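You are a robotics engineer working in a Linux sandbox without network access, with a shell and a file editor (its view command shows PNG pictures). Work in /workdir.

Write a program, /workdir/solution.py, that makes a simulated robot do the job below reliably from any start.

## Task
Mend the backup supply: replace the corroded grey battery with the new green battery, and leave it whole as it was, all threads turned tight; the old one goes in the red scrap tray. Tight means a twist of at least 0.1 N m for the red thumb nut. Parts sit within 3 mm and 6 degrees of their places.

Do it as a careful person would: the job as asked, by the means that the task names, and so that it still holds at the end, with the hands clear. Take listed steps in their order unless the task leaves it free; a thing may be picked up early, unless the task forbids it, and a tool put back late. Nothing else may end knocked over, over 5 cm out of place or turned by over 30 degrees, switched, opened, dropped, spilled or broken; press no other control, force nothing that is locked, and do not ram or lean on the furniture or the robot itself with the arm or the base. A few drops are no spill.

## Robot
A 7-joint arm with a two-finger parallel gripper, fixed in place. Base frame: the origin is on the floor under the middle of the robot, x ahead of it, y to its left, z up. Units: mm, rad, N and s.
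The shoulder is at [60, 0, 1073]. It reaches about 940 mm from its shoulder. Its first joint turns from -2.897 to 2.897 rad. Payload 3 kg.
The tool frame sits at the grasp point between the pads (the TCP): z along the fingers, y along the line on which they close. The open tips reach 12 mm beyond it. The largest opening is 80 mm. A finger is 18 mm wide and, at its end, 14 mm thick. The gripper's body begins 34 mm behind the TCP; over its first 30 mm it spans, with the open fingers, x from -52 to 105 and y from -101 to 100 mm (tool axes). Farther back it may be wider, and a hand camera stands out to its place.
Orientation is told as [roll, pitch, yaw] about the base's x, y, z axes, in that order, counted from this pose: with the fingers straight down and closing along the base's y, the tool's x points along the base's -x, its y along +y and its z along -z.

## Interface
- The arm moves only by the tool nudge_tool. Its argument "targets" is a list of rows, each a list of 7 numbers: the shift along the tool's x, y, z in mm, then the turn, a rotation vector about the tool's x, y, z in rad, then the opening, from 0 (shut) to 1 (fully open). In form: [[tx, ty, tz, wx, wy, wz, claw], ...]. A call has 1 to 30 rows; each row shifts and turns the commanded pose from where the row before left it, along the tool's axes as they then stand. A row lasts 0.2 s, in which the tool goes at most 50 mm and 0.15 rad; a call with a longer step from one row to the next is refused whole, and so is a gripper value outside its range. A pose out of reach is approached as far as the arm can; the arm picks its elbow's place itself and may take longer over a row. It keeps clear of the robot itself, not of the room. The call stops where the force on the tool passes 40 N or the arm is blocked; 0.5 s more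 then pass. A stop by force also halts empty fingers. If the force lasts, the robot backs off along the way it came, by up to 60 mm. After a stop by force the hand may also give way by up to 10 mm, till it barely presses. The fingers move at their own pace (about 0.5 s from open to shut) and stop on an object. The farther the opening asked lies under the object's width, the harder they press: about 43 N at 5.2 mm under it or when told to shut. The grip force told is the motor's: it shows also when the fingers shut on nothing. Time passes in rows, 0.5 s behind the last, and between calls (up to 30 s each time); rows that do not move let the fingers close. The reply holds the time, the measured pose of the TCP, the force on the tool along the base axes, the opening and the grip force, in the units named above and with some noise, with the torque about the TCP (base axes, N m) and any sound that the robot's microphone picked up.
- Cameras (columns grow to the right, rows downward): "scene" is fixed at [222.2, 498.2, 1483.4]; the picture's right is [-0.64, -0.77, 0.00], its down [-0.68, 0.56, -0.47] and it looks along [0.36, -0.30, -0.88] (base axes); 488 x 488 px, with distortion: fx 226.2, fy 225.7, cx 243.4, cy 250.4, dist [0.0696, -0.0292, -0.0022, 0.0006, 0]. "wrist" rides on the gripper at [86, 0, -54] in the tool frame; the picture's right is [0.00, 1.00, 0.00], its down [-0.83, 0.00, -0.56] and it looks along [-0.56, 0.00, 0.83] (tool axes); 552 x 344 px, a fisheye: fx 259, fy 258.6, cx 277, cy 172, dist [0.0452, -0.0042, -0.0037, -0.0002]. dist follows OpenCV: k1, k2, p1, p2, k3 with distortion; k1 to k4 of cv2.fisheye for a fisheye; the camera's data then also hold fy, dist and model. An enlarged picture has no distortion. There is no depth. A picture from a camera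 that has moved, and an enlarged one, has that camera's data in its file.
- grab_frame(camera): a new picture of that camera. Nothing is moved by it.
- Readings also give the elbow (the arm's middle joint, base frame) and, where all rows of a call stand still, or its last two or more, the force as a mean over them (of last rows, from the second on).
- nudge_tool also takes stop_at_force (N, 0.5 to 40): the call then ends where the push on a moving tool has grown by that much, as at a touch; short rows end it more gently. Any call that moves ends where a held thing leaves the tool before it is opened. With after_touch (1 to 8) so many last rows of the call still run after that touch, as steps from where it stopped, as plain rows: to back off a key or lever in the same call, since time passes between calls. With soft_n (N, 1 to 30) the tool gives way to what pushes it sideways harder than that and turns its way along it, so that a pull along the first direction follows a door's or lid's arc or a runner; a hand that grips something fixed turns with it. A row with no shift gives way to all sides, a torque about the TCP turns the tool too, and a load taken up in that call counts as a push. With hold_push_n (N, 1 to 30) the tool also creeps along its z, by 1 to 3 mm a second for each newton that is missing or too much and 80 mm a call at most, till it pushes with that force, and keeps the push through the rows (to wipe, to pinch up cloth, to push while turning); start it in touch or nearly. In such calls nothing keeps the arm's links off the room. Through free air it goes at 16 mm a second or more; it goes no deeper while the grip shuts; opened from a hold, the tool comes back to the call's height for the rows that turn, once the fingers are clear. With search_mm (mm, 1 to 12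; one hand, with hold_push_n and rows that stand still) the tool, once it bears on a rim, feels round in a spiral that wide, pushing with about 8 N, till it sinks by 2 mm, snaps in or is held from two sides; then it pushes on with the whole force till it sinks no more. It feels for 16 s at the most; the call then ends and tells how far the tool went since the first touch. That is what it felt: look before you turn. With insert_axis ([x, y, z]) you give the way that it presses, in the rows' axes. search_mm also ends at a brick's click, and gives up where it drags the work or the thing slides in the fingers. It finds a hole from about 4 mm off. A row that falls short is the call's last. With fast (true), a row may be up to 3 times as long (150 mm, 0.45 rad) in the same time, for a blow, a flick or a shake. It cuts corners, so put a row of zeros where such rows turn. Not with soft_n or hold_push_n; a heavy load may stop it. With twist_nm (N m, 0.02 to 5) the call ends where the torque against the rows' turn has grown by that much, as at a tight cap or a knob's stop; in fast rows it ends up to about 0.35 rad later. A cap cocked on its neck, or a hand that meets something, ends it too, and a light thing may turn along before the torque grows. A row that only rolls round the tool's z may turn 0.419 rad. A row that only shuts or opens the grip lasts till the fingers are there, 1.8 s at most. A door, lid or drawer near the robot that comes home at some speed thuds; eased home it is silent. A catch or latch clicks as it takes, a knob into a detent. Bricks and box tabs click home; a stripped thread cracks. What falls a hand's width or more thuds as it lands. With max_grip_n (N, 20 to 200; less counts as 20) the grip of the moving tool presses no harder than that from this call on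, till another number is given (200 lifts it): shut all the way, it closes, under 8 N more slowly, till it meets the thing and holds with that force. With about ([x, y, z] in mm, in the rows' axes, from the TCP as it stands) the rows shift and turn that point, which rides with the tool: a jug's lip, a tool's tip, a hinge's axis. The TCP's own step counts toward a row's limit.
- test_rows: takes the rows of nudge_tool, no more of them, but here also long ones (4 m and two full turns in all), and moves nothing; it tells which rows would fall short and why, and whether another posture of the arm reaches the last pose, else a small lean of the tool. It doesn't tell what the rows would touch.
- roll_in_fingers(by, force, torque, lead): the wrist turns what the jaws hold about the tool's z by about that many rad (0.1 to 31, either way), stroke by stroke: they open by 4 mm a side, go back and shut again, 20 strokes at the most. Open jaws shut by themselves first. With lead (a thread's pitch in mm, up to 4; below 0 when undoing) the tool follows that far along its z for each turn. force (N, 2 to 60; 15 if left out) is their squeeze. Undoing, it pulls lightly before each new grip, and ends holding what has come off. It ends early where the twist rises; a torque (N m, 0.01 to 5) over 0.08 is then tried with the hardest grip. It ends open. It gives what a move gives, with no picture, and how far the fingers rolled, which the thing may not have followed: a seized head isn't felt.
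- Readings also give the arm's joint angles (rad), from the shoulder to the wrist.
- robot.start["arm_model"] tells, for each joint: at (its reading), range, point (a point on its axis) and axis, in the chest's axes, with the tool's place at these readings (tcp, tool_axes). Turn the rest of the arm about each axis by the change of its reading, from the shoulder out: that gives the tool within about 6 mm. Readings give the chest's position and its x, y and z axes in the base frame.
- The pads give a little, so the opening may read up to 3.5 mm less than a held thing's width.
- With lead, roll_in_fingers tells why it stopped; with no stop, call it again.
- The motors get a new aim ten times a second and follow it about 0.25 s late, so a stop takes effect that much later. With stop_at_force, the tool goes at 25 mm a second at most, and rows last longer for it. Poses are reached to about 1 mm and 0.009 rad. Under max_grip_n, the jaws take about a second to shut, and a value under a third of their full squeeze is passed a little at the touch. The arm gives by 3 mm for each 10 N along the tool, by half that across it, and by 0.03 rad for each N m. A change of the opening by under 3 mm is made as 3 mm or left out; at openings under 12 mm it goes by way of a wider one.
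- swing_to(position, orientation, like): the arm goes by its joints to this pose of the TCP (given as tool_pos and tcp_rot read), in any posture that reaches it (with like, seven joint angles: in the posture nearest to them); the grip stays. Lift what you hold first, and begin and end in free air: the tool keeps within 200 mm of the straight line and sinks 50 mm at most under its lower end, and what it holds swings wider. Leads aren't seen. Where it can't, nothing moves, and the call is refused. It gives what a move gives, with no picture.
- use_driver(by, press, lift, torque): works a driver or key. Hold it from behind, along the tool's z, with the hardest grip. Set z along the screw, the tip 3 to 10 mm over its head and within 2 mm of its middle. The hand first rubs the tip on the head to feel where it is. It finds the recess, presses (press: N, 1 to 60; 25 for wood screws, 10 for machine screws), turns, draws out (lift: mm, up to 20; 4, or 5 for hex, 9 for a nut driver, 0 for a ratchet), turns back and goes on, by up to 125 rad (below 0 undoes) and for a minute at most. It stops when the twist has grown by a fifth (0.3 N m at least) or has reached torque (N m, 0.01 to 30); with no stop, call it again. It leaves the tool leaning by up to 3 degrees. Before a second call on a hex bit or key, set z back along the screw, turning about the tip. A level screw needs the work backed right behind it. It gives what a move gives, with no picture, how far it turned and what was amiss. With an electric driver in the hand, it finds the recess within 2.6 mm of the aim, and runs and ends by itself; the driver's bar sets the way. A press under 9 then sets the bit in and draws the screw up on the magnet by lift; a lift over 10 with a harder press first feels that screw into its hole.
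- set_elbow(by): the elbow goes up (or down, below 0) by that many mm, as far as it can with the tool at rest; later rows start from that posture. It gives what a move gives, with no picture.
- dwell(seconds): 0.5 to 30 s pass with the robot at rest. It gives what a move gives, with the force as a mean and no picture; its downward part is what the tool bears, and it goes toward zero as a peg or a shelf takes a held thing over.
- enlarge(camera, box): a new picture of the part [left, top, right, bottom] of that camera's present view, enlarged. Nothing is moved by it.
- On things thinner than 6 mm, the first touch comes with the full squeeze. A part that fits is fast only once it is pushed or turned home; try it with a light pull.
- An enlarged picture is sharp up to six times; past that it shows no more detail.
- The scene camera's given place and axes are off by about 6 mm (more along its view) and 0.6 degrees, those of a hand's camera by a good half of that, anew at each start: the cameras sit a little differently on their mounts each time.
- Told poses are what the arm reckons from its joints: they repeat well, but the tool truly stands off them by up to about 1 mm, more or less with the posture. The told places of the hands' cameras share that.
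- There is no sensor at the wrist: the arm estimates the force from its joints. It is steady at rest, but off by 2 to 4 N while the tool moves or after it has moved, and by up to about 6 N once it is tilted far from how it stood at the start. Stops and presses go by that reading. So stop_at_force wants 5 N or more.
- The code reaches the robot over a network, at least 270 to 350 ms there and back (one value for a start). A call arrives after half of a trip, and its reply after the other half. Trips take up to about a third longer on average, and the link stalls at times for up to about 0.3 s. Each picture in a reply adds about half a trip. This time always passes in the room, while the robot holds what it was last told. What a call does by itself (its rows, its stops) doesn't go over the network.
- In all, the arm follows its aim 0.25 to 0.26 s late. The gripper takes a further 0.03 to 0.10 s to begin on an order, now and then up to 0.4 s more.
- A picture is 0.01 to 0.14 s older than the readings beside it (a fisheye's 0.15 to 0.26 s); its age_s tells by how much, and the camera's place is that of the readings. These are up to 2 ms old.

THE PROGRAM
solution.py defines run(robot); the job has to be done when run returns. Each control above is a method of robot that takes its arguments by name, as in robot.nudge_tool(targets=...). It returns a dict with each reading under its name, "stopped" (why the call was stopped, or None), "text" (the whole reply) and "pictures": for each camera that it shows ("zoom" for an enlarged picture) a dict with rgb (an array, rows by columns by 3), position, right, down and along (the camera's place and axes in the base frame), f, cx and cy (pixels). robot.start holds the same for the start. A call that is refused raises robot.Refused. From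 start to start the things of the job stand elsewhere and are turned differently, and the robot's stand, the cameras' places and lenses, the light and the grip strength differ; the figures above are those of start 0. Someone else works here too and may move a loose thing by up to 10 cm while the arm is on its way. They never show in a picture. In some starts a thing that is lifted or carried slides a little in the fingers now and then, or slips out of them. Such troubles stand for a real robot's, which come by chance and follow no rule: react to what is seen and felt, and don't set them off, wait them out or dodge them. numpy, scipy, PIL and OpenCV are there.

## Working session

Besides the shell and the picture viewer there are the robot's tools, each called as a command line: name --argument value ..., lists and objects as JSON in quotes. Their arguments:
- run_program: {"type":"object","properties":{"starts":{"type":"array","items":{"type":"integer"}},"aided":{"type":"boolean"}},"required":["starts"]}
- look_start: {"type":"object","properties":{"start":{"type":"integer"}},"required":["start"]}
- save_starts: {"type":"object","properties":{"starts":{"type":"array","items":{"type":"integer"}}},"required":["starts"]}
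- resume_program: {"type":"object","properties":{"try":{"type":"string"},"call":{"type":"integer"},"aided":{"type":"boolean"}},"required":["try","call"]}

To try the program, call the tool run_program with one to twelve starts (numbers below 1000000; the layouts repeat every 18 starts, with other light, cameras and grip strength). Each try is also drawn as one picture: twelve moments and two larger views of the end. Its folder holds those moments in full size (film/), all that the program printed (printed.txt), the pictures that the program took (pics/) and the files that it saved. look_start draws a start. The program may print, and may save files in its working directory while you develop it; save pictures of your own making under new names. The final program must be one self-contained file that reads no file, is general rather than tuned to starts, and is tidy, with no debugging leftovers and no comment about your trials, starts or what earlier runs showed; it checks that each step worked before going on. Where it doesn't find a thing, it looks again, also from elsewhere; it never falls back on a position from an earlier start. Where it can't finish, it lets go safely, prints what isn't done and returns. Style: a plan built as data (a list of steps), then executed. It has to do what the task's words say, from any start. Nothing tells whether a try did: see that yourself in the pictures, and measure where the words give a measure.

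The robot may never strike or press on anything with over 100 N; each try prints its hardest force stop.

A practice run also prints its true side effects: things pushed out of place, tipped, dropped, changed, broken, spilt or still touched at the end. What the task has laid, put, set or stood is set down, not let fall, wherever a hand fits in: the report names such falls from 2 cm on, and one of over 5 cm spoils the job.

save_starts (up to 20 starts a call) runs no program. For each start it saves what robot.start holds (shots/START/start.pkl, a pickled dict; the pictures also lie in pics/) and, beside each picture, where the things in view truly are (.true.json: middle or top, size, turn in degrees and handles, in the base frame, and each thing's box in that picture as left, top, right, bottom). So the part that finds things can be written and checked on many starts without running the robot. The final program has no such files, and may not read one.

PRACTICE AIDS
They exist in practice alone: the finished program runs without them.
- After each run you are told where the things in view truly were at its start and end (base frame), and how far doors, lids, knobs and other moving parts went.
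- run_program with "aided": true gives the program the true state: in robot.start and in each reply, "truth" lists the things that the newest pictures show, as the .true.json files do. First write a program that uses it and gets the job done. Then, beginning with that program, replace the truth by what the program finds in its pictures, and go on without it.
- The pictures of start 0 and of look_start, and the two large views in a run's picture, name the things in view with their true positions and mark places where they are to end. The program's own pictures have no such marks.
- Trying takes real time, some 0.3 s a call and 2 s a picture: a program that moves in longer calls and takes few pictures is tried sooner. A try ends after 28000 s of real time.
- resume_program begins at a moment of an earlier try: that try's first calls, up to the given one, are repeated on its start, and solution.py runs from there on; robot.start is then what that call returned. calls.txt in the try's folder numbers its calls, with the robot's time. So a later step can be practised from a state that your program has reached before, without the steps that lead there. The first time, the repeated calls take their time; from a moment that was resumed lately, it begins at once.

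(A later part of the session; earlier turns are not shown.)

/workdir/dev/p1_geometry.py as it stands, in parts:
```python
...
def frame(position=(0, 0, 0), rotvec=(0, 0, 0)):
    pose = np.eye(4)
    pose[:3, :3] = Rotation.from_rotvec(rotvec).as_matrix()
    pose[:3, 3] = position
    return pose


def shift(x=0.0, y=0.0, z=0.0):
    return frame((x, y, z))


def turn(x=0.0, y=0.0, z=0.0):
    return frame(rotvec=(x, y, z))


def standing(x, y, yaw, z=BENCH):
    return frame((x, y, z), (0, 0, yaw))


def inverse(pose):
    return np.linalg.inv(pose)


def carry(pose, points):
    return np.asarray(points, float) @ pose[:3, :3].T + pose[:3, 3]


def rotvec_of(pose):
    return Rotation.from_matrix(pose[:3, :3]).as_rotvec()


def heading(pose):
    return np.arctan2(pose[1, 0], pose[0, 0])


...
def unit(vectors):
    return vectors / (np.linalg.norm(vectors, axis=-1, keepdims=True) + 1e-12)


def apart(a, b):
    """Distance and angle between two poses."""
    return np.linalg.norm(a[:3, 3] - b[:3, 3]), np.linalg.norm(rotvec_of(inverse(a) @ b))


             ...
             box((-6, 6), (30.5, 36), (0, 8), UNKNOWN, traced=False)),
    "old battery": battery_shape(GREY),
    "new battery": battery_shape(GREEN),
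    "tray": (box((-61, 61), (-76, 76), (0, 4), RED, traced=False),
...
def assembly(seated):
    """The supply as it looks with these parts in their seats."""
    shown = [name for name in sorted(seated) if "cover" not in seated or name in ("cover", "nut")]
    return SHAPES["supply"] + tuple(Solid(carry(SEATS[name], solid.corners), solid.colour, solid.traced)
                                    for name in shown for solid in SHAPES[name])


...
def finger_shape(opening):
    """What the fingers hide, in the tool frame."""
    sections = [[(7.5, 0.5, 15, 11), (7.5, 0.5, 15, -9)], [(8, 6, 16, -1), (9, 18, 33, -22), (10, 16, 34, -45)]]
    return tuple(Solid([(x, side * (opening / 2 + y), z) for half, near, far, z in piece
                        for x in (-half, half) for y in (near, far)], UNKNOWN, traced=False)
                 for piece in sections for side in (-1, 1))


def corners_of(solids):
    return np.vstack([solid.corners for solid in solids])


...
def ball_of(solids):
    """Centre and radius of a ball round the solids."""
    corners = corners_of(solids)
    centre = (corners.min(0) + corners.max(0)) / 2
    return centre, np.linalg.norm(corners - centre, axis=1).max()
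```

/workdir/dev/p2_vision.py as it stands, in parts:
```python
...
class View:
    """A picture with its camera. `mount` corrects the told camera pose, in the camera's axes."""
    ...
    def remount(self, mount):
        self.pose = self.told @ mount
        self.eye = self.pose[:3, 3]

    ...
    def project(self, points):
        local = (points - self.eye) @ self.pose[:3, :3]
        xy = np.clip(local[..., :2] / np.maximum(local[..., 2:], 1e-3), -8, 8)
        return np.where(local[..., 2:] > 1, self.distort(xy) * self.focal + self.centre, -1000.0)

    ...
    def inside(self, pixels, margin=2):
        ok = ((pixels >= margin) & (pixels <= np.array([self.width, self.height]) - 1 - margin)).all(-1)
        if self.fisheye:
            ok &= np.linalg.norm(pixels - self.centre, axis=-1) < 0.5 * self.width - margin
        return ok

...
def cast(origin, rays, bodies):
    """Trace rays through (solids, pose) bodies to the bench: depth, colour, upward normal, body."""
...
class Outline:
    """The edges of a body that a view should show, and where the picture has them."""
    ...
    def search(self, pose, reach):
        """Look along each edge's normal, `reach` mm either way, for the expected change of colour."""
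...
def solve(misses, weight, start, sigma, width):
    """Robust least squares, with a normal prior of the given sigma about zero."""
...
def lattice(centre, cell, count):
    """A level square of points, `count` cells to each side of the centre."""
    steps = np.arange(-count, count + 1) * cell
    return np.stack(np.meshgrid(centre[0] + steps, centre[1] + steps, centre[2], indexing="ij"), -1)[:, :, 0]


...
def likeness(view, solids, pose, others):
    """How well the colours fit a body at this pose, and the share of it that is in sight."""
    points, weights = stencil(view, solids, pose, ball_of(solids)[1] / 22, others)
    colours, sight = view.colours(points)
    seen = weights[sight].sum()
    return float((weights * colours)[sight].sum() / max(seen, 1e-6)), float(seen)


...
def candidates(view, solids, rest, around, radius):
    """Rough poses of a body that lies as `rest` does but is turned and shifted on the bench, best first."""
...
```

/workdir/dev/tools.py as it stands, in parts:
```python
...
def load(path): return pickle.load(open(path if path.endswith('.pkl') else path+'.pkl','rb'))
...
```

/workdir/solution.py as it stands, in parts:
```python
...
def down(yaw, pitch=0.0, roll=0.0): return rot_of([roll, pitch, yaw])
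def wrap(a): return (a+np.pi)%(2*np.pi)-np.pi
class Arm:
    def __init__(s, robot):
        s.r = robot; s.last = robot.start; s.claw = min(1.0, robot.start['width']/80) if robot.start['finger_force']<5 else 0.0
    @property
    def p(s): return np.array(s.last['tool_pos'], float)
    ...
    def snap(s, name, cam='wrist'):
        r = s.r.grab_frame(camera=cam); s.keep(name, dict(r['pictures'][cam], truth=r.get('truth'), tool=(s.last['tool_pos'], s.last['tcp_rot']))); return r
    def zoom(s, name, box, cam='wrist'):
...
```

View /workdir/pics/m.png

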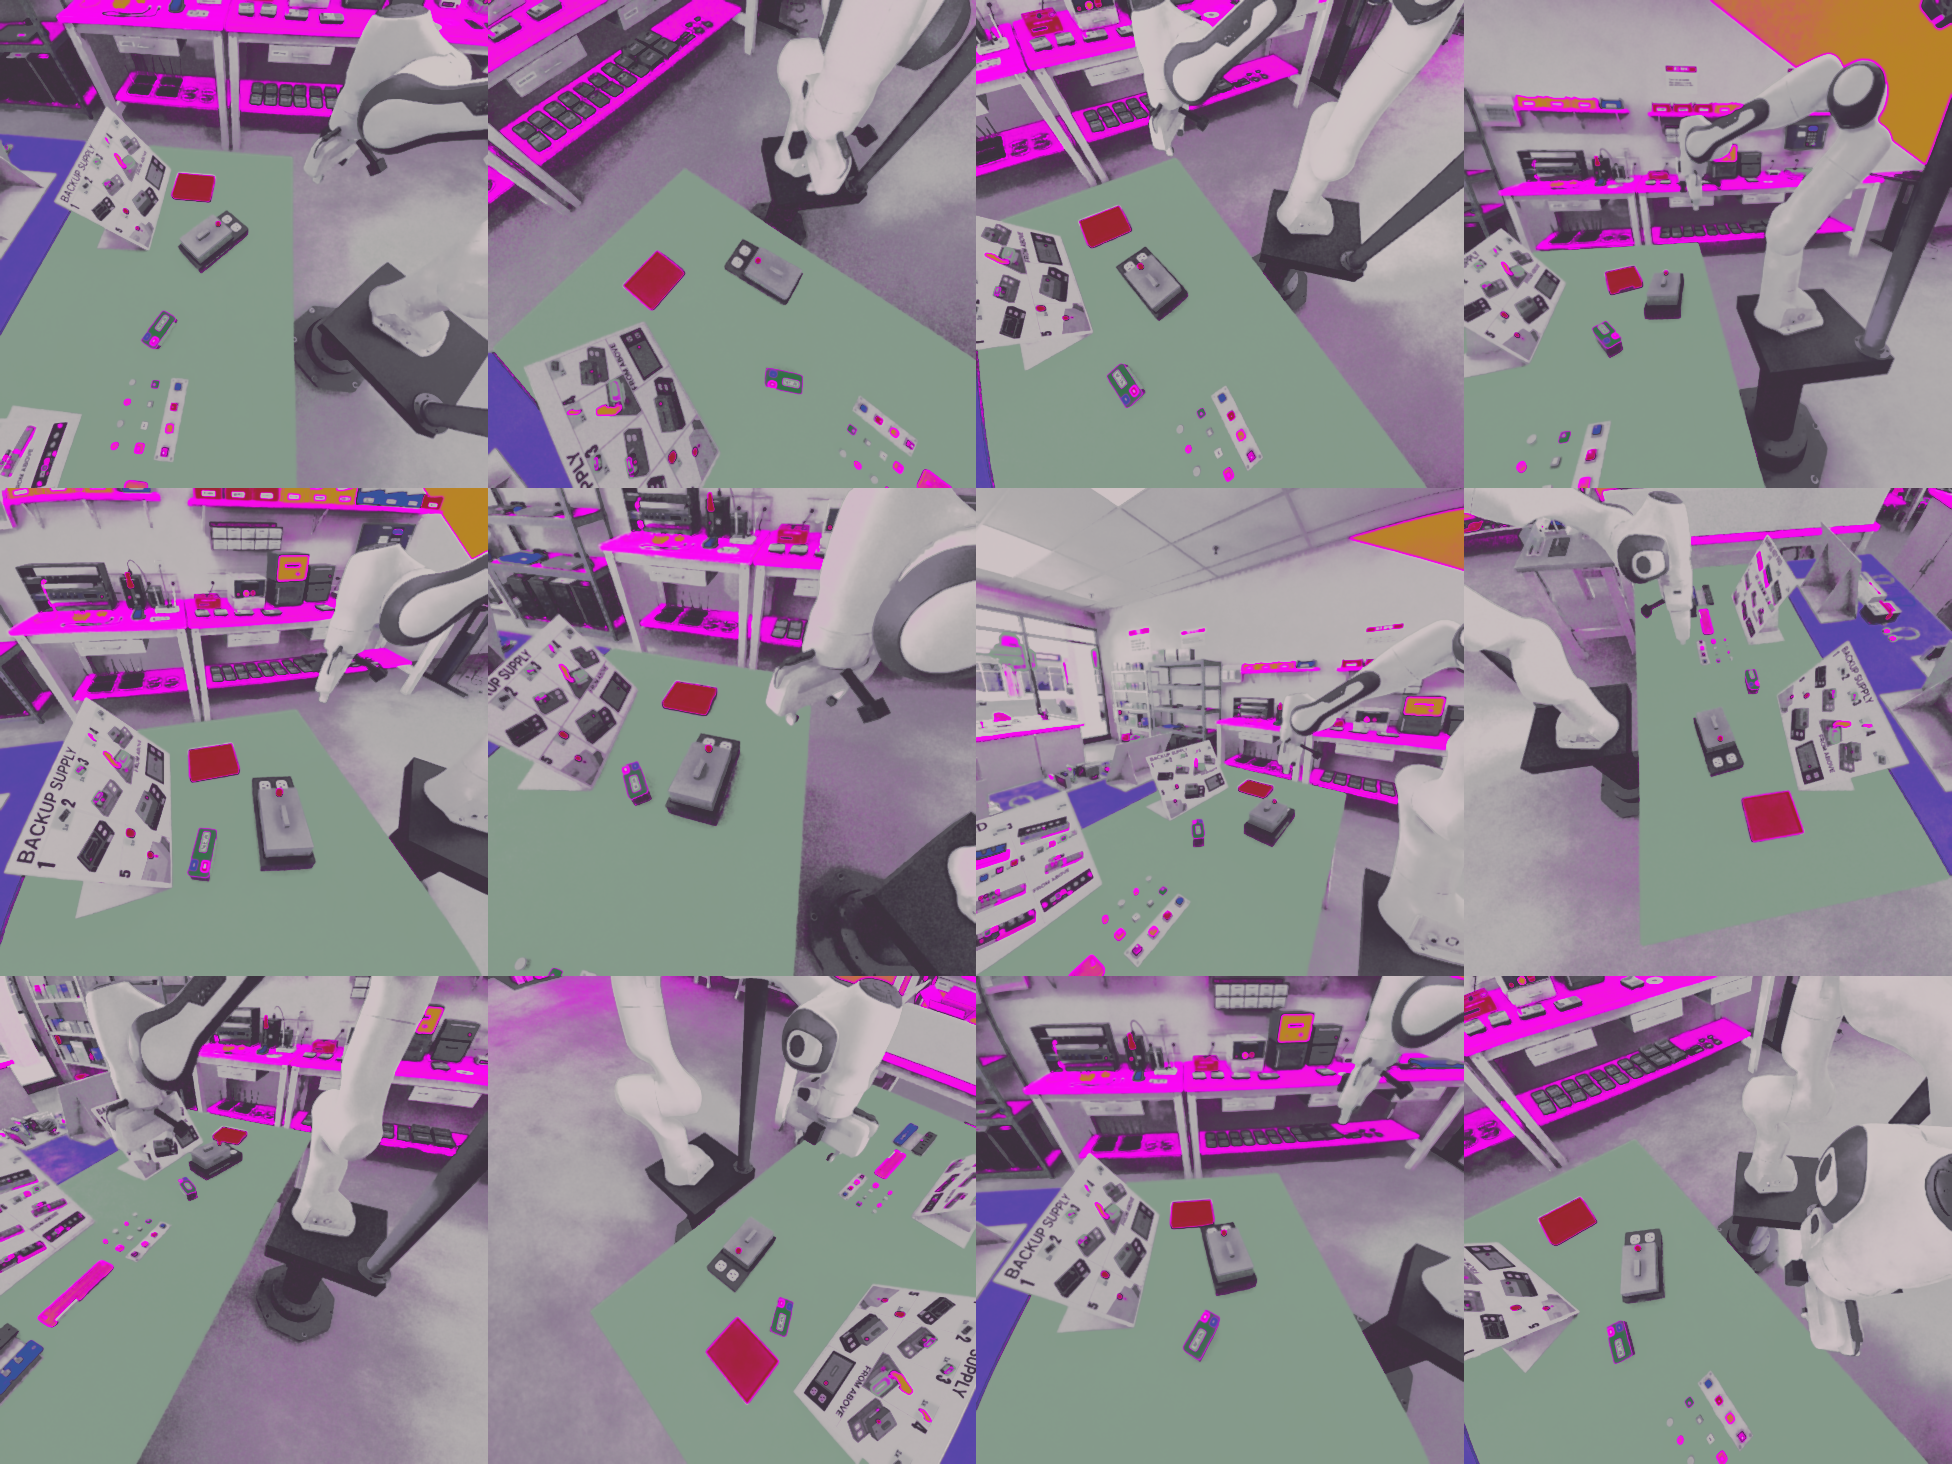

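```bash
cd /workdir
cat > dev/p3_arm.py <<'E'


# ---------------------------------------------------------------- the arm

class Trouble(Exception):
    """Something went wrong that another attempt may mend."""


def lean_and_yaw(tool):
    """Split a tool pose into its lean from straight down (a rotation vector) and its yaw."""
    lean = unit(np.cross([0, 0, -1], tool[:3, 2])) * np.arccos(np.clip(-tool[2, 2], -1, 1))
    return lean, heading(turn(*-lean) @ tool @ DOWN)


def raised(pose, by):
    return shift(z=by) @ pose


class Arm:
    WRIST_BACK, WRIST_IN, STRETCH = 207.0, 88.0, 719.0

    def __init__(self, robot):
        self.robot, self.reading = robot, robot.start
        model = robot.start["arm_model"]
        self.shoulder = np.add(robot.start["chest position"], model["point"][1])
        self.roll_middle, self.roll_half = np.mean(model["range"][6]), np.ptp(model["range"][6]) / 2
        self.opening = self.width

    def call(self, control, **arguments):
        try:
            reply = getattr(self.robot, control)(**arguments)
        except self.robot.Refused as refusal:
            raise Trouble(f"{control} was refused: {refusal}")
        if "tool_pos" in reply:
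            self.reading = reply
        return reply

    @property
    def pose(self):
        return frame(self.reading["tool_pos"], Rotation.from_euler("xyz", self.reading["tcp_rot"]).as_rotvec()) @ DOWN

    @property
    def width(self):
        return self.reading["width"]

    def bearing(self, point):
        return np.arctan2(point[1] - self.shoulder[1], point[0] - self.shoulder[0])

    def roll_at(self, tool):
        """About where the last joint stands at this pose, from the middle of its range."""
        return wrap(self.bearing(tool[:3, 3]) - lean_and_yaw(tool)[1] - self.roll_middle)

    def strain(self, tool):
        """How near a pose is to the arm's limits: 0 well inside them, inf beyond."""
        flange = tool[:3, 3] - self.WRIST_BACK * tool[:3, 2] - self.shoulder
        outward = unit(flange - (flange @ tool[:3, 2]) * tool[:3, 2])
        stretch = np.linalg.norm(flange - self.WRIST_IN * outward)
        spare, roll = min(self.STRETCH - stretch, stretch - 230), self.roll_half - abs(self.roll_at(tool))
        return np.inf if spare < 3 or roll < 0.2 else max(30 - spare, 0) / 8 + 6 * max(0.6 - roll, 0)

    def rows_to(self, goal, pace, eased):
        """Rows along a straight line, turning the way that the last joint allows."""
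        start = self.pose
        (lean, yaw), (end_lean, end_yaw) = lean_and_yaw(start), lean_and_yaw(goal)
        swing = wrap(end_yaw - yaw)
        if abs(swing) > 0.3:
            roll = self.reading["joint angles"][6] - self.roll_middle
            rough = wrap(self.bearing(goal[:3, 3]) - self.bearing(start[:3, 3])) + roll - self.roll_at(goal)
            swing = rough + wrap(swing - rough)
        way = goal[:3, 3] - start[:3, 3]
        count = max(np.linalg.norm(way) / pace, (abs(swing) + np.linalg.norm(end_lean - lean)) / 0.14, 0.5)
        shares = np.linspace(0, 1, int(np.ceil(count * (1.5 if eased else 1))) + 1)
        shares = shares ** 2 * (3 - 2 * shares) if eased else shares
        poses = [frame(start[:3, 3] + s * way, lean + s * (end_lean - lean)) @ turn(z=yaw + s * swing) @ DOWN
                 for s in shares]
        steps = [inverse(a) @ b for a, b in zip(poses, poses[1:])]
        return [[*step[:3, 3], *rotvec_of(step)] for step in steps]

    def send(self, rows, **options):
        """Run rows at the present opening; tells whether the arm was stopped."""
        for chunk in np.array_split(np.array(rows, float), int(np.ceil(len(rows) / 30))):
            reply = self.call("nudge_tool", targets=[row + [self.opening / 80] for row in chunk.tolist()], **options)
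            if reply["stopped"]:
                return True
            if any("out of reach" in key for key in reply):
                raise Trouble("the pose is out of reach")
        return False

    def move(self, goal, pace=35.0):
        if self.send(self.rows_to(goal, pace, eased=True)):
            raise Trouble(f"the move was stopped: {self.reading['stopped']}")

    def trim(self, goal):
        """Take out what is left of the way to a pose."""
        for _ in range(4):
            distance, angle = apart(self.pose, goal)
            if distance < 0.25 and angle < 0.003:
                return
            self.move(goal, pace=10.0)

    def feel(self, goal, force=8.0, pace=5.0):
        """Go slowly toward a pose; tells whether something was touched on the way."""
        return self.send(self.rows_to(goal, pace, eased=False), stop_at_force=force)

    def press(self, force, rows, **options):
        """Stand still and push along the fingers, giving way sideways."""
        self.send(np.zeros((rows, 6)), hold_push_n=force, soft_n=3, **options)

    def grip(self, opening):
        self.opening = opening
        self.send(np.zeros((1, 6)))
E
cat > dev/p4_workplace.py <<'E'


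# ---------------------------------------------------------------- what is where

CLEAR = BENCH + 130.0
CELL, CELLS = 10.0, 110
ON_BENCH = (6, 6, 0.15, 0.001, 0.001, 0.06)
IN_FINGERS = (3, 0.5, 3, 0.004, 0.06, 0.01)
MOUNT = (4, 4, 10, 0.006, 0.006, 0.006)
UPRIGHT = shift(z=BENCH)
HAND = np.array([(x, y, -34) for x in range(-52, 106, 26) for y in range(-100, 101, 25)], float)


def cell_of(points):
    return tuple(np.moveaxis(np.clip(np.round(points[..., :2] / CELL).astype(int) + CELLS, 0, 2 * CELLS), -1, 0))


class Workplace:
    """Keeps track of the parts and of the bare bench."""

    def __init__(self, arm):
        self.arm = arm
        self.mount = np.eye(4)
        self.loose = {}
        self.seated = frozenset({"old battery", "link", "cover", "nut"})
        self.held, self.in_hand = None, None
        self.cells = lattice((0, 0, BENCH), CELL, CELLS)
        self.bare, self.seen = np.zeros((2, *self.cells.shape[:2]))

    def pose(self, name):
        if name == self.held:
            return self.arm.pose @ self.in_hand
        return self.loose["supply"] @ SEATS[name] if name in self.seated else self.loose[name]

    def shape(self, name):
        return assembly(self.seated) if name == "supply" else SHAPES[name]

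    def bodies(self, but=None):
        return [(self.shape(name), pose) for name, pose in self.loose.items() if name != but]

    def clear_above(self, tool):
        """The pose over this one at which the fingers and what they hold pass over all parts."""
        points = np.vstack([[(0, 0, 15)], carry(self.in_hand, corners_of(SHAPES[self.held]))] if self.held
                           else [(0, 0, 15)])
        return raised(tool, max(CLEAR - carry(tool, points)[:, 2].min(), 0))

    def travel(self, goal):
        """Go up, then across to the pose over the goal."""
        here, there = self.arm.pose, self.clear_above(goal)
        if apart(here, self.clear_above(here))[0] > 8:
            self.arm.move(self.clear_above(here), pace=20.0)
        self.arm.move(there)

    # Looking

    def photograph(self):
        """A wrist picture; what the fingers hold is measured in it."""
        view = View(self.arm.call("grab_frame", camera="wrist")["pictures"]["wrist"], self.mount)
        view.hand = [(finger_shape(round(self.arm.width)), self.arm.pose)]
        if self.held:
            self.measure_held(view)
            view.hand.append((SHAPES[self.held], self.pose(self.held)))
        self.chart(view)
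        return view

    def measure_held(self, view):
        tool, solids, others = self.arm.pose, SHAPES[self.held], view.hand + self.bodies()
        best = (0, None)
        for reach in (2.5, 8.0):
            pose, support = fit(view, solids, self.pose(self.held), others, IN_FINGERS, reach, tool)
            best = max(best, (support, pose), key=lambda entry: entry[0])
            if support > 0.75:
                break
        if best[0] < 0.35:
            raise Trouble(f"the {self.held} is not seen in the fingers")
        self.in_hand = inverse(tool) @ best[1]

    def match(self, view, name, pose, reach):
        """Fit a part near a pose: how well it fits, and the pose."""
        solids, others = self.shape(name), self.bodies(but=name) + view.hand
        pose, support = fit(view, solids, pose, others, ON_BENCH, reach)
        like, seen = likeness(view, solids, pose, others)
        return (support * like if seen > 0.15 else 0.0), pose

    def spot(self, view, name, around=None, radius=140.0):
        """Find a part in a wrist picture: where it was, or else near a point."""
        quality, pose = self.match(view, name, self.loose[name], 4.0) if name in self.loose else (0.0, None)
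        if quality < 0.55:
            around = pose[:3, 3] if around is None else around
            for _, rough in candidates(view, self.shape(name), UPRIGHT, around, radius)[:4]:
                quality, pose = max((quality, pose), self.match(view, name, rough, 12.0), key=lambda entry: entry[0])
        if quality > 0.35:
            self.loose[name] = pose
        return quality > 0.35

    def places_to_look(self, name):
        """Where the part was last, where the scene camera sees its like, then all round."""
        if name in self.loose:
            yield self.loose[name][:3, 3]
        for _ in range(2):
            view = View(self.arm.call("grab_frame", camera="scene")["pictures"]["scene"])
            tried = []
            for score, pose in candidates(view, self.shape(name), UPRIGHT, self.arm.shoulder, 950.0):
                if score > 0.42 and len(tried) < 2 and all(apart(pose, other)[0] > 100 for other in tried):
                    tried.append(pose)
                    yield pose[:3, 3]
            for side in (0, 0.5, -0.5, 1.0, -1.0):
                bearing = self.arm.bearing(view.eye + 900 * view.pose[:3, 2]) + side
                yield self.arm.shoulder + 600 * np.array([np.cos(bearing), np.sin(bearing), 0])

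    def vantage(self, point):
        """A pose that shows this point of the bench, beside what the fingers hold."""
        bearing = self.arm.bearing(point) - (0.3 if self.held else 0)
        distance = np.clip(np.linalg.norm((point - self.arm.shoulder)[:2]) - 50, 350, 700)
        return standing(*self.arm.shoulder[:2], bearing, BENCH + 220) @ shift(distance) @ DOWN

    def find(self, name):
        for point in self.places_to_look(name):
            self.travel(self.vantage(point))
            if self.spot(self.photograph(), name, point, 260.0):
                return
        raise Trouble(f"the {name} is not found")

    def stays(self, name):
        """Measure a part anew; tells whether it is about where it was."""
        name = "supply" if name in self.seated else name
        before = self.loose[name]
        if not self.spot(self.photograph(), name):
            self.find(name)
            return False
        distance, angle = apart(before, self.loose[name])
        return distance < 5 and angle < 0.06

    def calibrate(self):
        """Find how the wrist camera sits, from pictures of the supply taken from all round."""
        views, outlines, solids = [], [], self.shape("supply")
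        for side, height in ((-1.3, 205), (0.2, 175), (1.7, 205), (3.1, 175)):
            x, y = self.loose["supply"][:2, 3]
            self.travel(standing(x, y, self.arm.bearing((x, y)) + side, BENCH + height) @ shift(10) @ DOWN)
            view = self.photograph()
            fits = [fit(view, solids, pose, view.hand, (10, 10, 10, 0.01, 0.01, 0.05), 14.0) for pose in
                    [self.loose["supply"]] + [p for _, p in candidates(view, solids, UPRIGHT, np.array([x, y]), 60)[:1]]]
            pose, support = max(fits, key=lambda entry: entry[1])
            if support < 0.4:
                raise Trouble("the supply is not where it was seen")
            views.append(view)
            outlines.append(Outline(view, solids, pose, view.hand))
            outlines[-1].search(pose, 0)

        def place(x):
            for view in views:
                view.remount(frame(x[:3], x[3:6]))
            return self.loose["supply"] @ standing(*x[6:], 0)

        def misses(x):
            pose = place(x)
            return np.concatenate([outline.misses(pose) for outline in outlines])

        x, sigma = np.zeros(9), np.r_[MOUNT, 20, 20, 0.1]
        for width in (30, 8, 2, 0.8, 0.8):
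            x = solve(misses, np.concatenate([outline.weight for outline in outlines]), x, sigma, width)
        pose = place(x)
        if min(outline.support(pose) for outline in outlines) < 0.45:
            raise Trouble("the pictures of the supply do not agree")
        self.mount, self.loose["supply"] = frame(x[:3], x[3:6]), pose
        self.bare[:], self.seen[:] = 0, 0
        for view in views:
            self.chart(view)

    # Room on the bench

    def chart(self, view):
        """Note where this picture shows bare bench; near and recent pictures count most."""
        distance = np.linalg.norm(self.cells - view.eye, axis=-1)
        near = tuple(np.argwhere((distance < 650) & view.inside(view.project(self.cells))).T)
        if len(near[0]):
            points = self.cells[near]
            colours, sight = view.colours(points)
            sight &= cast(view.eye, unit(points - view.eye), self.bodies())[3] < 0
            weight, kept = sight * (300 / distance[near]) ** 3, np.where(sight, 0.7, 1)
            self.bare[near] = kept * self.bare[near] + weight * colours[:, TABLE]
            self.seen[near] = kept * self.seen[near] + weight

    def heights(self, but=None):
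        """Maps of the bench: how high things may stand on it, and how far it is to the next thing or edge."""
        known, own = np.zeros((2, *self.bare.shape), np.float32)
        for name, pose in self.loose.items():
            for corners in sorted((carry(pose, s.corners) for s in self.shape(name)), key=lambda c: c[:, 2].max()):
                outline = cv2.convexHull(np.stack(cell_of(corners)[::-1], -1).astype(np.int32))
                cv2.fillConvexPoly(own if name == but else known, outline, corners[:, 2].max() - BENCH)
        free = ((self.bare > 0.6 * self.seen) | (own > 0)) & (known == 0)
        beyond_edge = np.any([free[cell_of(share * self.cells)] for share in np.linspace(0.3, 1, 30)], axis=0)
        strange = ndimage.distance_transform_edt(~free & (known == 0) & beyond_edge)
        return BENCH + np.maximum(known, np.minimum(1.9 * CELL * strange, 280)), CELL * ndimage.distance_transform_edt(free)

    def awkwardness(self, tool, roof):
        """The strain on the arm at a pose, plus how close the hand comes to things."""
        points = carry(tool, HAND)
        return self.arm.strain(tool) + max(10 - (points[:, 2] - roof[cell_of(points)]).min(), 0) / 6

    def parking(self, grasps):
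        """A roomy place nearby to stand the held part on, where each of these grasps can be made."""
        roof, room = self.heights()
        now, corners = self.pose(self.held), corners_of(SHAPES[self.held])
        footprint = np.array(list(itertools.product(*np.linspace(corners.min(0), corners.max(0), 5).T[:2], [0])))
        reach = np.linalg.norm(self.cells[..., :2] - self.arm.shoulder[:2], axis=-1)
        spots = self.cells[::2, ::2][((room > 30) & (reach > 350) & (reach < 760))[::2, ::2]]
        options = []
        for swing in np.arange(-5, 7) * np.pi / 6:
            margin = room[cell_of(spots[:, None] + carry(turn(z=heading(now) + swing), footprint))].min(1)
            cost = (100 - np.minimum(margin, 100)) ** 2 / 900 + np.linalg.norm(spots - now[:3, 3], axis=1) / 120
            for k in np.argsort(cost)[:25]:
                pose = standing(*spots[k, :2], heading(now) + swing)
                extra = sum(self.awkwardness(pose @ grasp, roof) for grasp in grasps)
                options.append((cost[k] + 0.4 * abs(swing) + extra if margin[k] > 20 else np.inf, pose))
        cost, pose = min(options, key=lambda entry: entry[0], default=(np.inf, None))
        if cost == np.inf:
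            raise Trouble(f"there is no room to put the {self.held} down")
        return pose
E
cat > dev/p5_job.py <<'E'


# ---------------------------------------------------------------- the job

def grasp(height, yaw, lean=0.0, along=0.0):
    """The tool's pose in a part's frame; a lean raises the camera's side of the hand."""
    return shift(along, 0, height) @ turn(z=yaw) @ DOWN @ turn(y=lean)


WELL_GRASPS = [(grasp(46, np.pi, lean), 3 * abs(lean - 0.3)) for lean in (0.2, 0.3, 0.4)]
GRASPS = {
    "nut": [(grasp(15, k * np.pi / 6), 0) for k in range(12)],
    "cover": [(grasp(62, np.pi, along=-3), 0), (grasp(62, 0, along=-3), 3)],
    "link": [(grasp(39, np.pi / 2), 0), (grasp(39, -np.pi / 2), 0)],
    "old battery": WELL_GRASPS + [(grasp(46, np.pi, 0.5, along=-10), 1.2)],
    "new battery": WELL_GRASPS,
}
THICKNESS = {"nut": 18, "cover": 16, "link": 18, "old battery": 43, "new battery": 43}
TIGHT, PITCH = 0.16, 1.0


class Job:
    def __init__(self, robot):
        self.arm = Arm(robot)
        self.work = Workplace(self.arm)

    # Taking

    def tray_poses(self):
        """Poses of the old battery inside the tray, each with a cost that favours the middle."""
        tray = self.work.loose["tray"]
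        corners = corners_of(SHAPES["old battery"])
        inward = (self.arm.shoulder - tray[:3, 3]) @ tray[:3, :2]
        for yaw in np.arange(24) * np.pi / 12:
            play = np.array([60, 75]) - np.abs(carry(turn(z=yaw), corners)[:, :2]).max(0) - 7
            for share in (0, 0.5, 1) if play.min() > 0 else ():
                offset = share * play * np.clip(2 * unit(inward), -1, 1)
                yield tray @ standing(*offset, yaw, 4), share + max(15 - play.min(), 0) / 10

    def best(self, options):
        """The cheapest of (value, cost) options, or None if none is possible."""
        value, cost = min(options, key=lambda option: option[1], default=(None, np.inf))
        return value if cost < np.inf else None

    def choose_grasp(self, name, goals):
        """A grasp that can be made where the part is and, if possible, kept to one of the goals."""
        work, pose = self.work, self.work.pose(name)
        roof = work.heights(but=name)[0]
        direct = self.best(
            (g, cost + work.awkwardness(pose @ g, roof)
             + min((extra + work.awkwardness(goal @ g, roof) for goal, extra in goals), default=0))
            for g, cost in GRASPS[name])
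        if direct is not None:
            return direct, 0.0, True
        leans = (-0.4, -0.2, 0.0, 0.2, 0.4)
        any_way = self.best(
            ((g @ turn(y=lean), roll), 2 * abs(lean) + 12 * abs(roll) + work.awkwardness(pose @ g @ turn(y=lean) @ turn(x=roll), roof))
            for g in [grasp(GRASPS[name][0][0][2, 3], lean_and_yaw(GRASPS[name][0][0])[1] + k * np.pi) for k in (0, 1)]
            for lean in leans for roll in ((0.0,) if name in work.seated else (0.0, -0.15, 0.15, -0.27, 0.27)))
        if any_way is None:
            raise Trouble(f"the {name} is out of reach")
        return *any_way, False

    def reach_round(self, name, goals):
        """Bring the open fingers round a part, measuring it on the way down."""
        arm, work = self.arm, self.work
        for _ in range(5):
            g, roll, direct = self.choose_grasp(name, goals)
            work.travel(raised(work.pose(name) @ g @ turn(x=roll), 70))
            arm.grip(THICKNESS[name] + 20)
            if not work.stays(name):
                continue
            if arm.feel(raised(work.pose(name) @ g @ turn(x=roll), 28)) or not work.stays(name):
                continue
            goal = work.pose(name) @ g @ turn(x=roll)
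            arm.trim(raised(goal, 28))
            if not arm.feel(goal, pace=3.0):
                arm.trim(goal)
                return g, direct
        raise Trouble(f"the fingers do not get round the {name}")

    def close_on(self, name, in_hand):
        arm, work = self.arm, self.work
        arm.grip(0)
        if abs(arm.width - THICKNESS[name] + 1) > 3:
            arm.grip(THICKNESS[name] + 20)
            raise Trouble(f"the fingers missed the {name}")
        work.loose.pop(name, None)
        work.seated -= {name}
        work.held, work.in_hand = name, in_hand

    def lift(self):
        """Draw the held part straight up, slowly at first."""
        arm, work = self.arm, self.work
        start = arm.pose
        arm.move(raised(start, 16), pace=2.0)
        arm.move(work.clear_above(start), pace=15.0)
        self.check_hold()

    def check_hold(self):
        if abs(self.arm.width - THICKNESS[self.work.held] + 1) > 3:
            raise Trouble(f"the {self.work.held} has slipped out")

    def take(self, name, goals=()):
        """End with the part lifted, in a grasp that suits one of the goals."""
        for _ in range(3):
            if self.work.held == name:
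                return
            g, direct = self.reach_round(name, goals)
            self.close_on(name, inverse(g))
            self.lift()
            if not direct:
                self.put_aside([GRASPS[name][1][0]])
        raise Trouble(f"the {name} cannot be taken in a way that suits")

    # Putting down

    def tool_for(self, pose):
        return pose @ inverse(self.work.in_hand)

    def land(self, pose, above, force=6.0):
        """Lower the held part toward a pose till it bears; tells how far over that pose it stopped."""
        arm, goal = self.arm, self.tool_for(pose)
        if not arm.feel(raised(goal, above)):
            arm.trim(raised(goal, above))
            arm.feel(raised(goal, -10), force, pace=1.5)
        self.check_hold()
        return arm.pose[2, 3] - goal[2, 3]

    def let_go(self, seated=False):
        work, name = self.work, self.work.held
        if seated:
            work.seated |= {name}
        else:
            pose = work.pose(name)
            work.loose[name] = standing(*pose[:2, 3], heading(pose), BENCH + (4 if name == "old battery" else 0))
        work.held = None
        self.arm.grip(THICKNESS[name] + 16)

    def withdraw(self):
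        self.arm.move(self.work.clear_above(raised(self.arm.pose, 60)), pace=20.0)

    def put_aside(self, grasps=()):
        """Stand the held part on a bare piece of bench."""
        work, name = self.work, self.work.held
        for _ in range(4):
            pose = work.parking([inverse(work.in_hand), *grasps])
            work.travel(self.tool_for(pose))
            work.photograph()
            if work.heights()[1][cell_of(carry(pose, corners_of(SHAPES[name])))].min() < 15:
                continue
            if self.land(pose, 8) < 5:
                self.let_go()
                self.withdraw()
                return work.stays(name)
        raise Trouble(f"the {name} does not come down on the bench")

    def line_up(self, name, low):
        """Hold the part `low` mm over its seat, with both just measured."""
        arm, work = self.arm, self.work

        def over(height, along=0.0):
            return self.tool_for(work.loose["supply"] @ shift(along, 0, height) @ SEATS[name])

        for _ in range(5):
            work.travel(over(low, 45 if name == "cover" else 0))
            if not work.stays("supply"):
                continue
            if name == "cover":
                work.travel(over(low))
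            if not arm.feel(over(low)) and (name == "cover" or work.stays("supply")):
                arm.trim(over(low))
                return work.loose["supply"] @ SEATS[name]
        raise Trouble(f"the {name} cannot be lined up with its seat")

    def take_for_seat(self, name):
        self.take(name, [(self.work.loose["supply"] @ SEATS[name], 0)])

    def screw(self, way):
        """Turn the nut till it is tight (way 1) or off its thread (way -1)."""
        for _ in range(5):
            options = {"torque": TIGHT} if way > 0 else {}
            reply = self.arm.call("roll_in_fingers", by=31 * way, lead=PITCH * way, force=20, **options)
            self.arm.opening = 0 if reply["finger_force"] > 5 else reply["width"]
            if reply["stopped"]:
                return reply["stopped"]
        return "it turns without end"

    # The steps

    def survey(self):
        self.work.find("supply")
        self.work.calibrate()
        self.work.find("new battery")
        self.work.find("tray")

    def unscrew(self, name):
        arm, work = self.arm, self.work
        if name in work.seated:
            g, _ = self.reach_round(name, ())
            outcome = self.screw(-1)
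            if "come off" not in outcome:
                arm.grip(THICKNESS[name] + 16)
                raise Trouble(f"the nut does not come off: {outcome}")
            self.close_on(name, inverse(g))
            self.lift()

    def set_aside(self, name):
        if name in self.work.seated:
            self.take(name)
        if self.work.held:
            self.put_aside()

    def scrap(self, name):
        work = self.work
        self.take(name, list(self.tray_poses()))
        for _ in range(4):
            roof = work.heights()[0]
            pose = self.best((pose, cost + work.awkwardness(self.tool_for(pose), roof)) for pose, cost in self.tray_poses())
            if pose is None:
                raise Trouble("the tray is out of reach")
            in_tray = inverse(work.loose["tray"]) @ pose
            work.travel(self.tool_for(pose))
            if work.stays("tray") and self.land(work.loose["tray"] @ in_tray, 8) < 5:
                self.let_go()
                return self.withdraw()
        raise Trouble("the old battery does not come down in the tray")

    def insert(self, name):
        """Lower a part into a seat that holds it by its shape."""
        self.take_for_seat(name)
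        seat = self.line_up(name, 60 if name == "cover" else 42)
        if self.land(seat, 14 if name == "cover" else 32, force=8.0) > 2.5:
            raise Trouble(f"the {name} does not sink into its seat")
        self.let_go(seated=True)
        self.withdraw()

    def plug_in(self, name):
        arm = self.arm
        self.take_for_seat(name)
        seat = self.line_up(name, 25)
        self.land(seat, 11)
        arm.press(30, 12)
        snapped = "snap" in str(arm.reading.get("heard"))
        arm.press(2, 10)
        if not snapped:
            raise Trouble("the link does not snap home")
        self.let_go(seated=True)
        self.withdraw()

    def screw_on(self, name):
        arm = self.arm
        self.take_for_seat(name)
        seat = self.line_up(name, 20)
        height = self.land(seat, 11, force=5.0)
        arm.press(4, 6)
        if not 3 < self.work.pose(name)[2, 3] - seat[2, 3] < 6.5:
            raise Trouble("the nut does not sit on the stud")
        self.work.held = None
        self.work.seated |= {name}
        outcome = self.screw(1)
        arm.grip(THICKNESS[name] + 16)
        if "torque asked" not in outcome:
            raise Trouble(f"the nut does not get tight: {outcome}")
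        self.withdraw()

    def stand_clear(self):
        self.work.travel(self.work.vantage(self.work.loose["supply"][:3, 3]))
        self.work.stays("supply")


PLAN = [
    ("find the supply, the new battery and the tray", Job.survey),
    ("undo the thumb nut", Job.unscrew, "nut"),
    ("set the thumb nut aside", Job.set_aside, "nut"),
    ("lift off the cover", Job.set_aside, "cover"),
    ("pull out the link", Job.set_aside, "link"),
    ("put the old battery in the scrap tray", Job.scrap, "old battery"),
    ("put the new battery in", Job.insert, "new battery"),
    ("plug the link in", Job.plug_in, "link"),
    ("put the cover on", Job.insert, "cover"),
    ("turn the thumb nut tight", Job.screw_on, "nut"),
    ("stand clear", Job.stand_clear),
]


def run(robot):
    job = Job(robot)
    for index, (title, step, *arguments) in enumerate(PLAN):
        try:
            step(job, *arguments)
        except Trouble as trouble:
            print(f"Could not {title}: {trouble}.")
            job.work.photograph()
            return
    print("Done.")
E
cat > dev/instrument.py <<'E'


# ================================================================ DEV ONLY: logging
import pickle as _pk, time as _tm, traceback as _tb
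_L = open('log.txt', 'w'); _S = dict(n=0, pic=0, truth={}, job=None, t=0)
def _log(*a):
    print(*a, file=_L); _L.flush()
def _p(P):
    if P is None: return 'None'
    return '[%.1f %.1f %.1f|%.1f %.1f %.1f]' % (*P[:3, 3], *np.degrees(Rotation.from_matrix(P[:3, :3]).as_euler('xyz')))
_NAMES = {'small backup supply': 'supply', 'new green battery': 'new battery', 'battery cover': 'cover', 'red thumb nut': 'nut',
          'corroded grey battery': 'old battery', 'red scrap tray': 'tray'}
def _state():
    w = _S['job'].work
    return {k: (dict(v) if isinstance(v, dict) else v) for k, v in vars(w).items() if k not in ('arm', 'cells', 'bare', 'seen')}
_call = Arm.call
def _logged(self, control, **a):
    r = _call(self, control, **a); _S['n'] += 1; _S['t'] = r.get('t', _S['t'])
    d = {k: v for k, v in a.items() if k != 'targets'}
    if 'targets' in a: d['n'] = len(a['targets']); d['sum'] = np.round(np.sum(a['targets'], 0)[:6], 2).tolist(); d['o'] = round(a['targets'][-1][6] * 80)
    st = r.get('stopped'); st = 'TOUCH' if st and 'changed by as much' in st else st
    ex = {k: v for k, v in r.items() if k not in ('text', 'truth', 'pictures', 'chest position', 'chest axes', 'elbow', 'joint angles', 'stopped', 't', 'tool_pos', 'tcp_rot', 'ft_force', 'moment', 'width', 'finger_force') and 'allow' not in k and not (k.startswith('stopped in') and st == 'TOUCH')}
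    if control != 'grab_frame':
        _log(f"  #{_S['n']} t{_S['t']} {control[:5]} {d} -> {r.get('tool_pos')} {r.get('tcp_rot')} F{r.get('ft_force')} M{r.get('moment')} w{r.get('width')} j7 {r.get('joint angles', [0]*7)[6]}", st or '', ex or '')
    for x in r.get('truth') or []:
        nm = _NAMES.get(x['name'], 'link' if 'link' in x['name'] or 'plug' in x['name'] else None)
        if nm and r.get('pictures'): _S['truth'][nm] = dict(x, at=_S['n'])
    for cam, pic in (r.get('pictures') or {}).items():
        _S['pic'] += 1; _log(f"  #{_S['n']} picture {_S['pic']} {cam}")
        q = dict(pic); q['png'] = cv2.imencode('.png', q.pop('rgb'))[1]
        _S['last'] = dict(picture=q, cam=cam, tool=self.pose, width=self.width, before=_state(), truth=r.get('truth'), call=_S['n'])
        _dump()
    return r
def _dump():
    _S['last']['after'] = _state(); _pk.dump(_S['last'], open('v%03d.pkl' % _S['pic'], 'wb'))
Arm.call = _logged
def _err(name, P):
    x = _S['truth'].get(name)
    if not x or x['at'] != _S['n']: return ''
    c = x.get('centre', x.get('top')); e = carry(P, ball_of(SHAPES[name])[0]) - c
    return 'err %.1f %.1f %.1f yaw %.1f tilt %s' % (*e, np.degrees(wrap(heading(P) - np.radians(x['yaw']))), x.get('tilt'))
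def _wrap(cls, name, after):
    f = getattr(cls, name)
    def g(self, *a, **k):
        t = _tm.process_time(); r = f(self, *a, **k); after(self, r, _tm.process_time() - t, *a, **k); return r
    setattr(cls, name, g)
_fit = fit
def fit(*a, **k):
    r = _fit(*a, **k); _S['support'] = r[1]; return r
_wrap(Workplace, 'match', lambda s, r, t, v, name, pose, reach, *a, **k: _log(f"      match {name} reach {reach} q {r[0]:.2f} sup {_S['support']:.2f} {_p(r[1])} moved {apart(pose, r[1])[0]:.2f} {_err(name, r[1])} ({t:.1f}s)"))
_wrap(Workplace, 'spot', lambda s, r, t, *a, **k: _dump())
_wrap(Workplace, 'measure_held', lambda s, r, t, *a: (_log(f"      held {s.held} sup {_S['support']:.2f} tool in part {_p(inverse(s.in_hand) @ DOWN)} {_err(s.held, s.pose(s.held))}"), _dump()))
_wrap(Workplace, 'calibrate', lambda s, r, t: (_log('      mount', _p(s.mount), 'supply', _p(s.loose['supply']), _err('supply', s.loose['supply'])), _dump()))
def _map(s, r, t, *a):
    roof, room = s.heights(); im = np.dstack([np.clip(roof - BENCH, 0, 255), np.clip(room * 2, 0, 255), 255 * (room > 0)]).astype(np.uint8)
    im[cell_of(carry(r, corners_of(SHAPES[s.held])))] = (255, 255, 255); cv2.imwrite('map%03d.png' % _S['n'], im)
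    _log(f"      parking {s.held} {_p(r)} room {room[cell_of(r[:3, 3])]:.0f} ({t:.1f}s)")
_wrap(Workplace, 'parking', _map)
_wrap(Job, 'land', lambda s, r, t, *a, **k: _log(f"      landed {r:.2f} over"))
_init = Job.__init__
def _job_init(self, robot):
    _init(self, robot); _S['job'] = self
Job.__init__ = _job_init
def _step(title, f):
    def g(job, *a):
        _log(f"== {title} (call {_S['n']}, t {_S['t']})")
        _pk.dump(dict(_state(), bare=job.work.bare.astype(np.float16), seen=job.work.seen.astype(np.float16), opening=job.arm.opening), open('state%03d.pkl' % _S['n'], 'wb'))
        try: return f(job, *a)
        except Exception as e:
            _log('!! ', repr(e)); _log(''.join(_tb.format_exc().splitlines(True)[-8:]) if not isinstance(e, Trouble) else ''); raise
    return g
PLAN = [(t, _step(t, f), *a) for t, f, *a in PLAN]
E
cat > dev/build.py <<'E'
import glob, sys
s=''.join(open(f).read() for f in sorted(glob.glob('/workdir/dev/p[0-9]_*.py')))
if 'final' not in sys.argv: s+=open('/workdir/dev/instrument.py').read()
for a in sys.argv[1:]:
    if a.endswith('.py'): s+='\n'+open(a).read()
compile(s,'solution.py','exec'); open('/workdir/solution.py','w').write(s); print(len(s.splitlines()),'lines')
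E
python3 dev/build.py; python3 -c "
import pickle
print([ (x['name']) for x in pickle.load(open('runs/007_start4/in0.pkl','rb'))['truth']])"
```

```text
1173 lines
['small backup supply', 'new green battery', 'battery cover', 'yellow battery link', 'red thumb nut', 'corroded grey battery', 'red scrap tray', 'red scrap tray', 'leaflet']
```

run_program --starts '[4]' --aided true

```text
start 4: the program ran to its end; ended at 595 s after 239 calls; force stops 0; side effects: none; picture: runs/015_start4/film.png
truly, at the start (base frame, mm): small backup supply middle [469.0, 354.0, 791.0], turned -54.0 degrees; new green battery middle [578.0, 532.0, 766.0], turned -64.0 degrees; battery cover middle [451.0, 378.0, 820.0], turned -54.0 degrees; red thumb nut middle [485.0, 332.0, 842.0], turned -54.0 degrees; red scrap tray top [750.0, 283.0, 744.0], turned 135.0 degrees; red scrap tray middle [750.0, 283.0, 752.0], turned -45.0 degrees
truly, at the end (base frame, mm): small backup supply middle [468.0, 353.0, 791.0], turned -55.0 degrees; new green battery middle [445.0, 386.0, 786.0], turned -55.0 degrees; battery cover middle [161.0, 520.0, 772.0], turned -55.0 degrees; yellow battery link middle [426.0, 412.0, 809.0], turned -54.0 degrees; corroded grey battery middle [751.0, 284.0, 770.0], turned 15.0 degrees; red scrap tray top [750.0, 283.0, 744.0], turned 135.0 degrees; blue key switch middle [166.0, 725.0, 752.0], turned -45.0 degrees; green play keycap middle [212.0, 771.0, 745.0], turned -45.0 degrees; grey skip keycap middle [180.0, 803.0, 745.0], turned -45.0 degrees; plain silver knob middle [255.0, 813.0, 748.0], turned -45.0 degrees; white back keycap middle [149.0, 834.0, 745.0], turned -45.0 degrees; gold thumb nut middle [223.0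, 845.0, 747.0], turned -45.0 degrees
Could not put the cover on: the fingers do not get round the cover.
```

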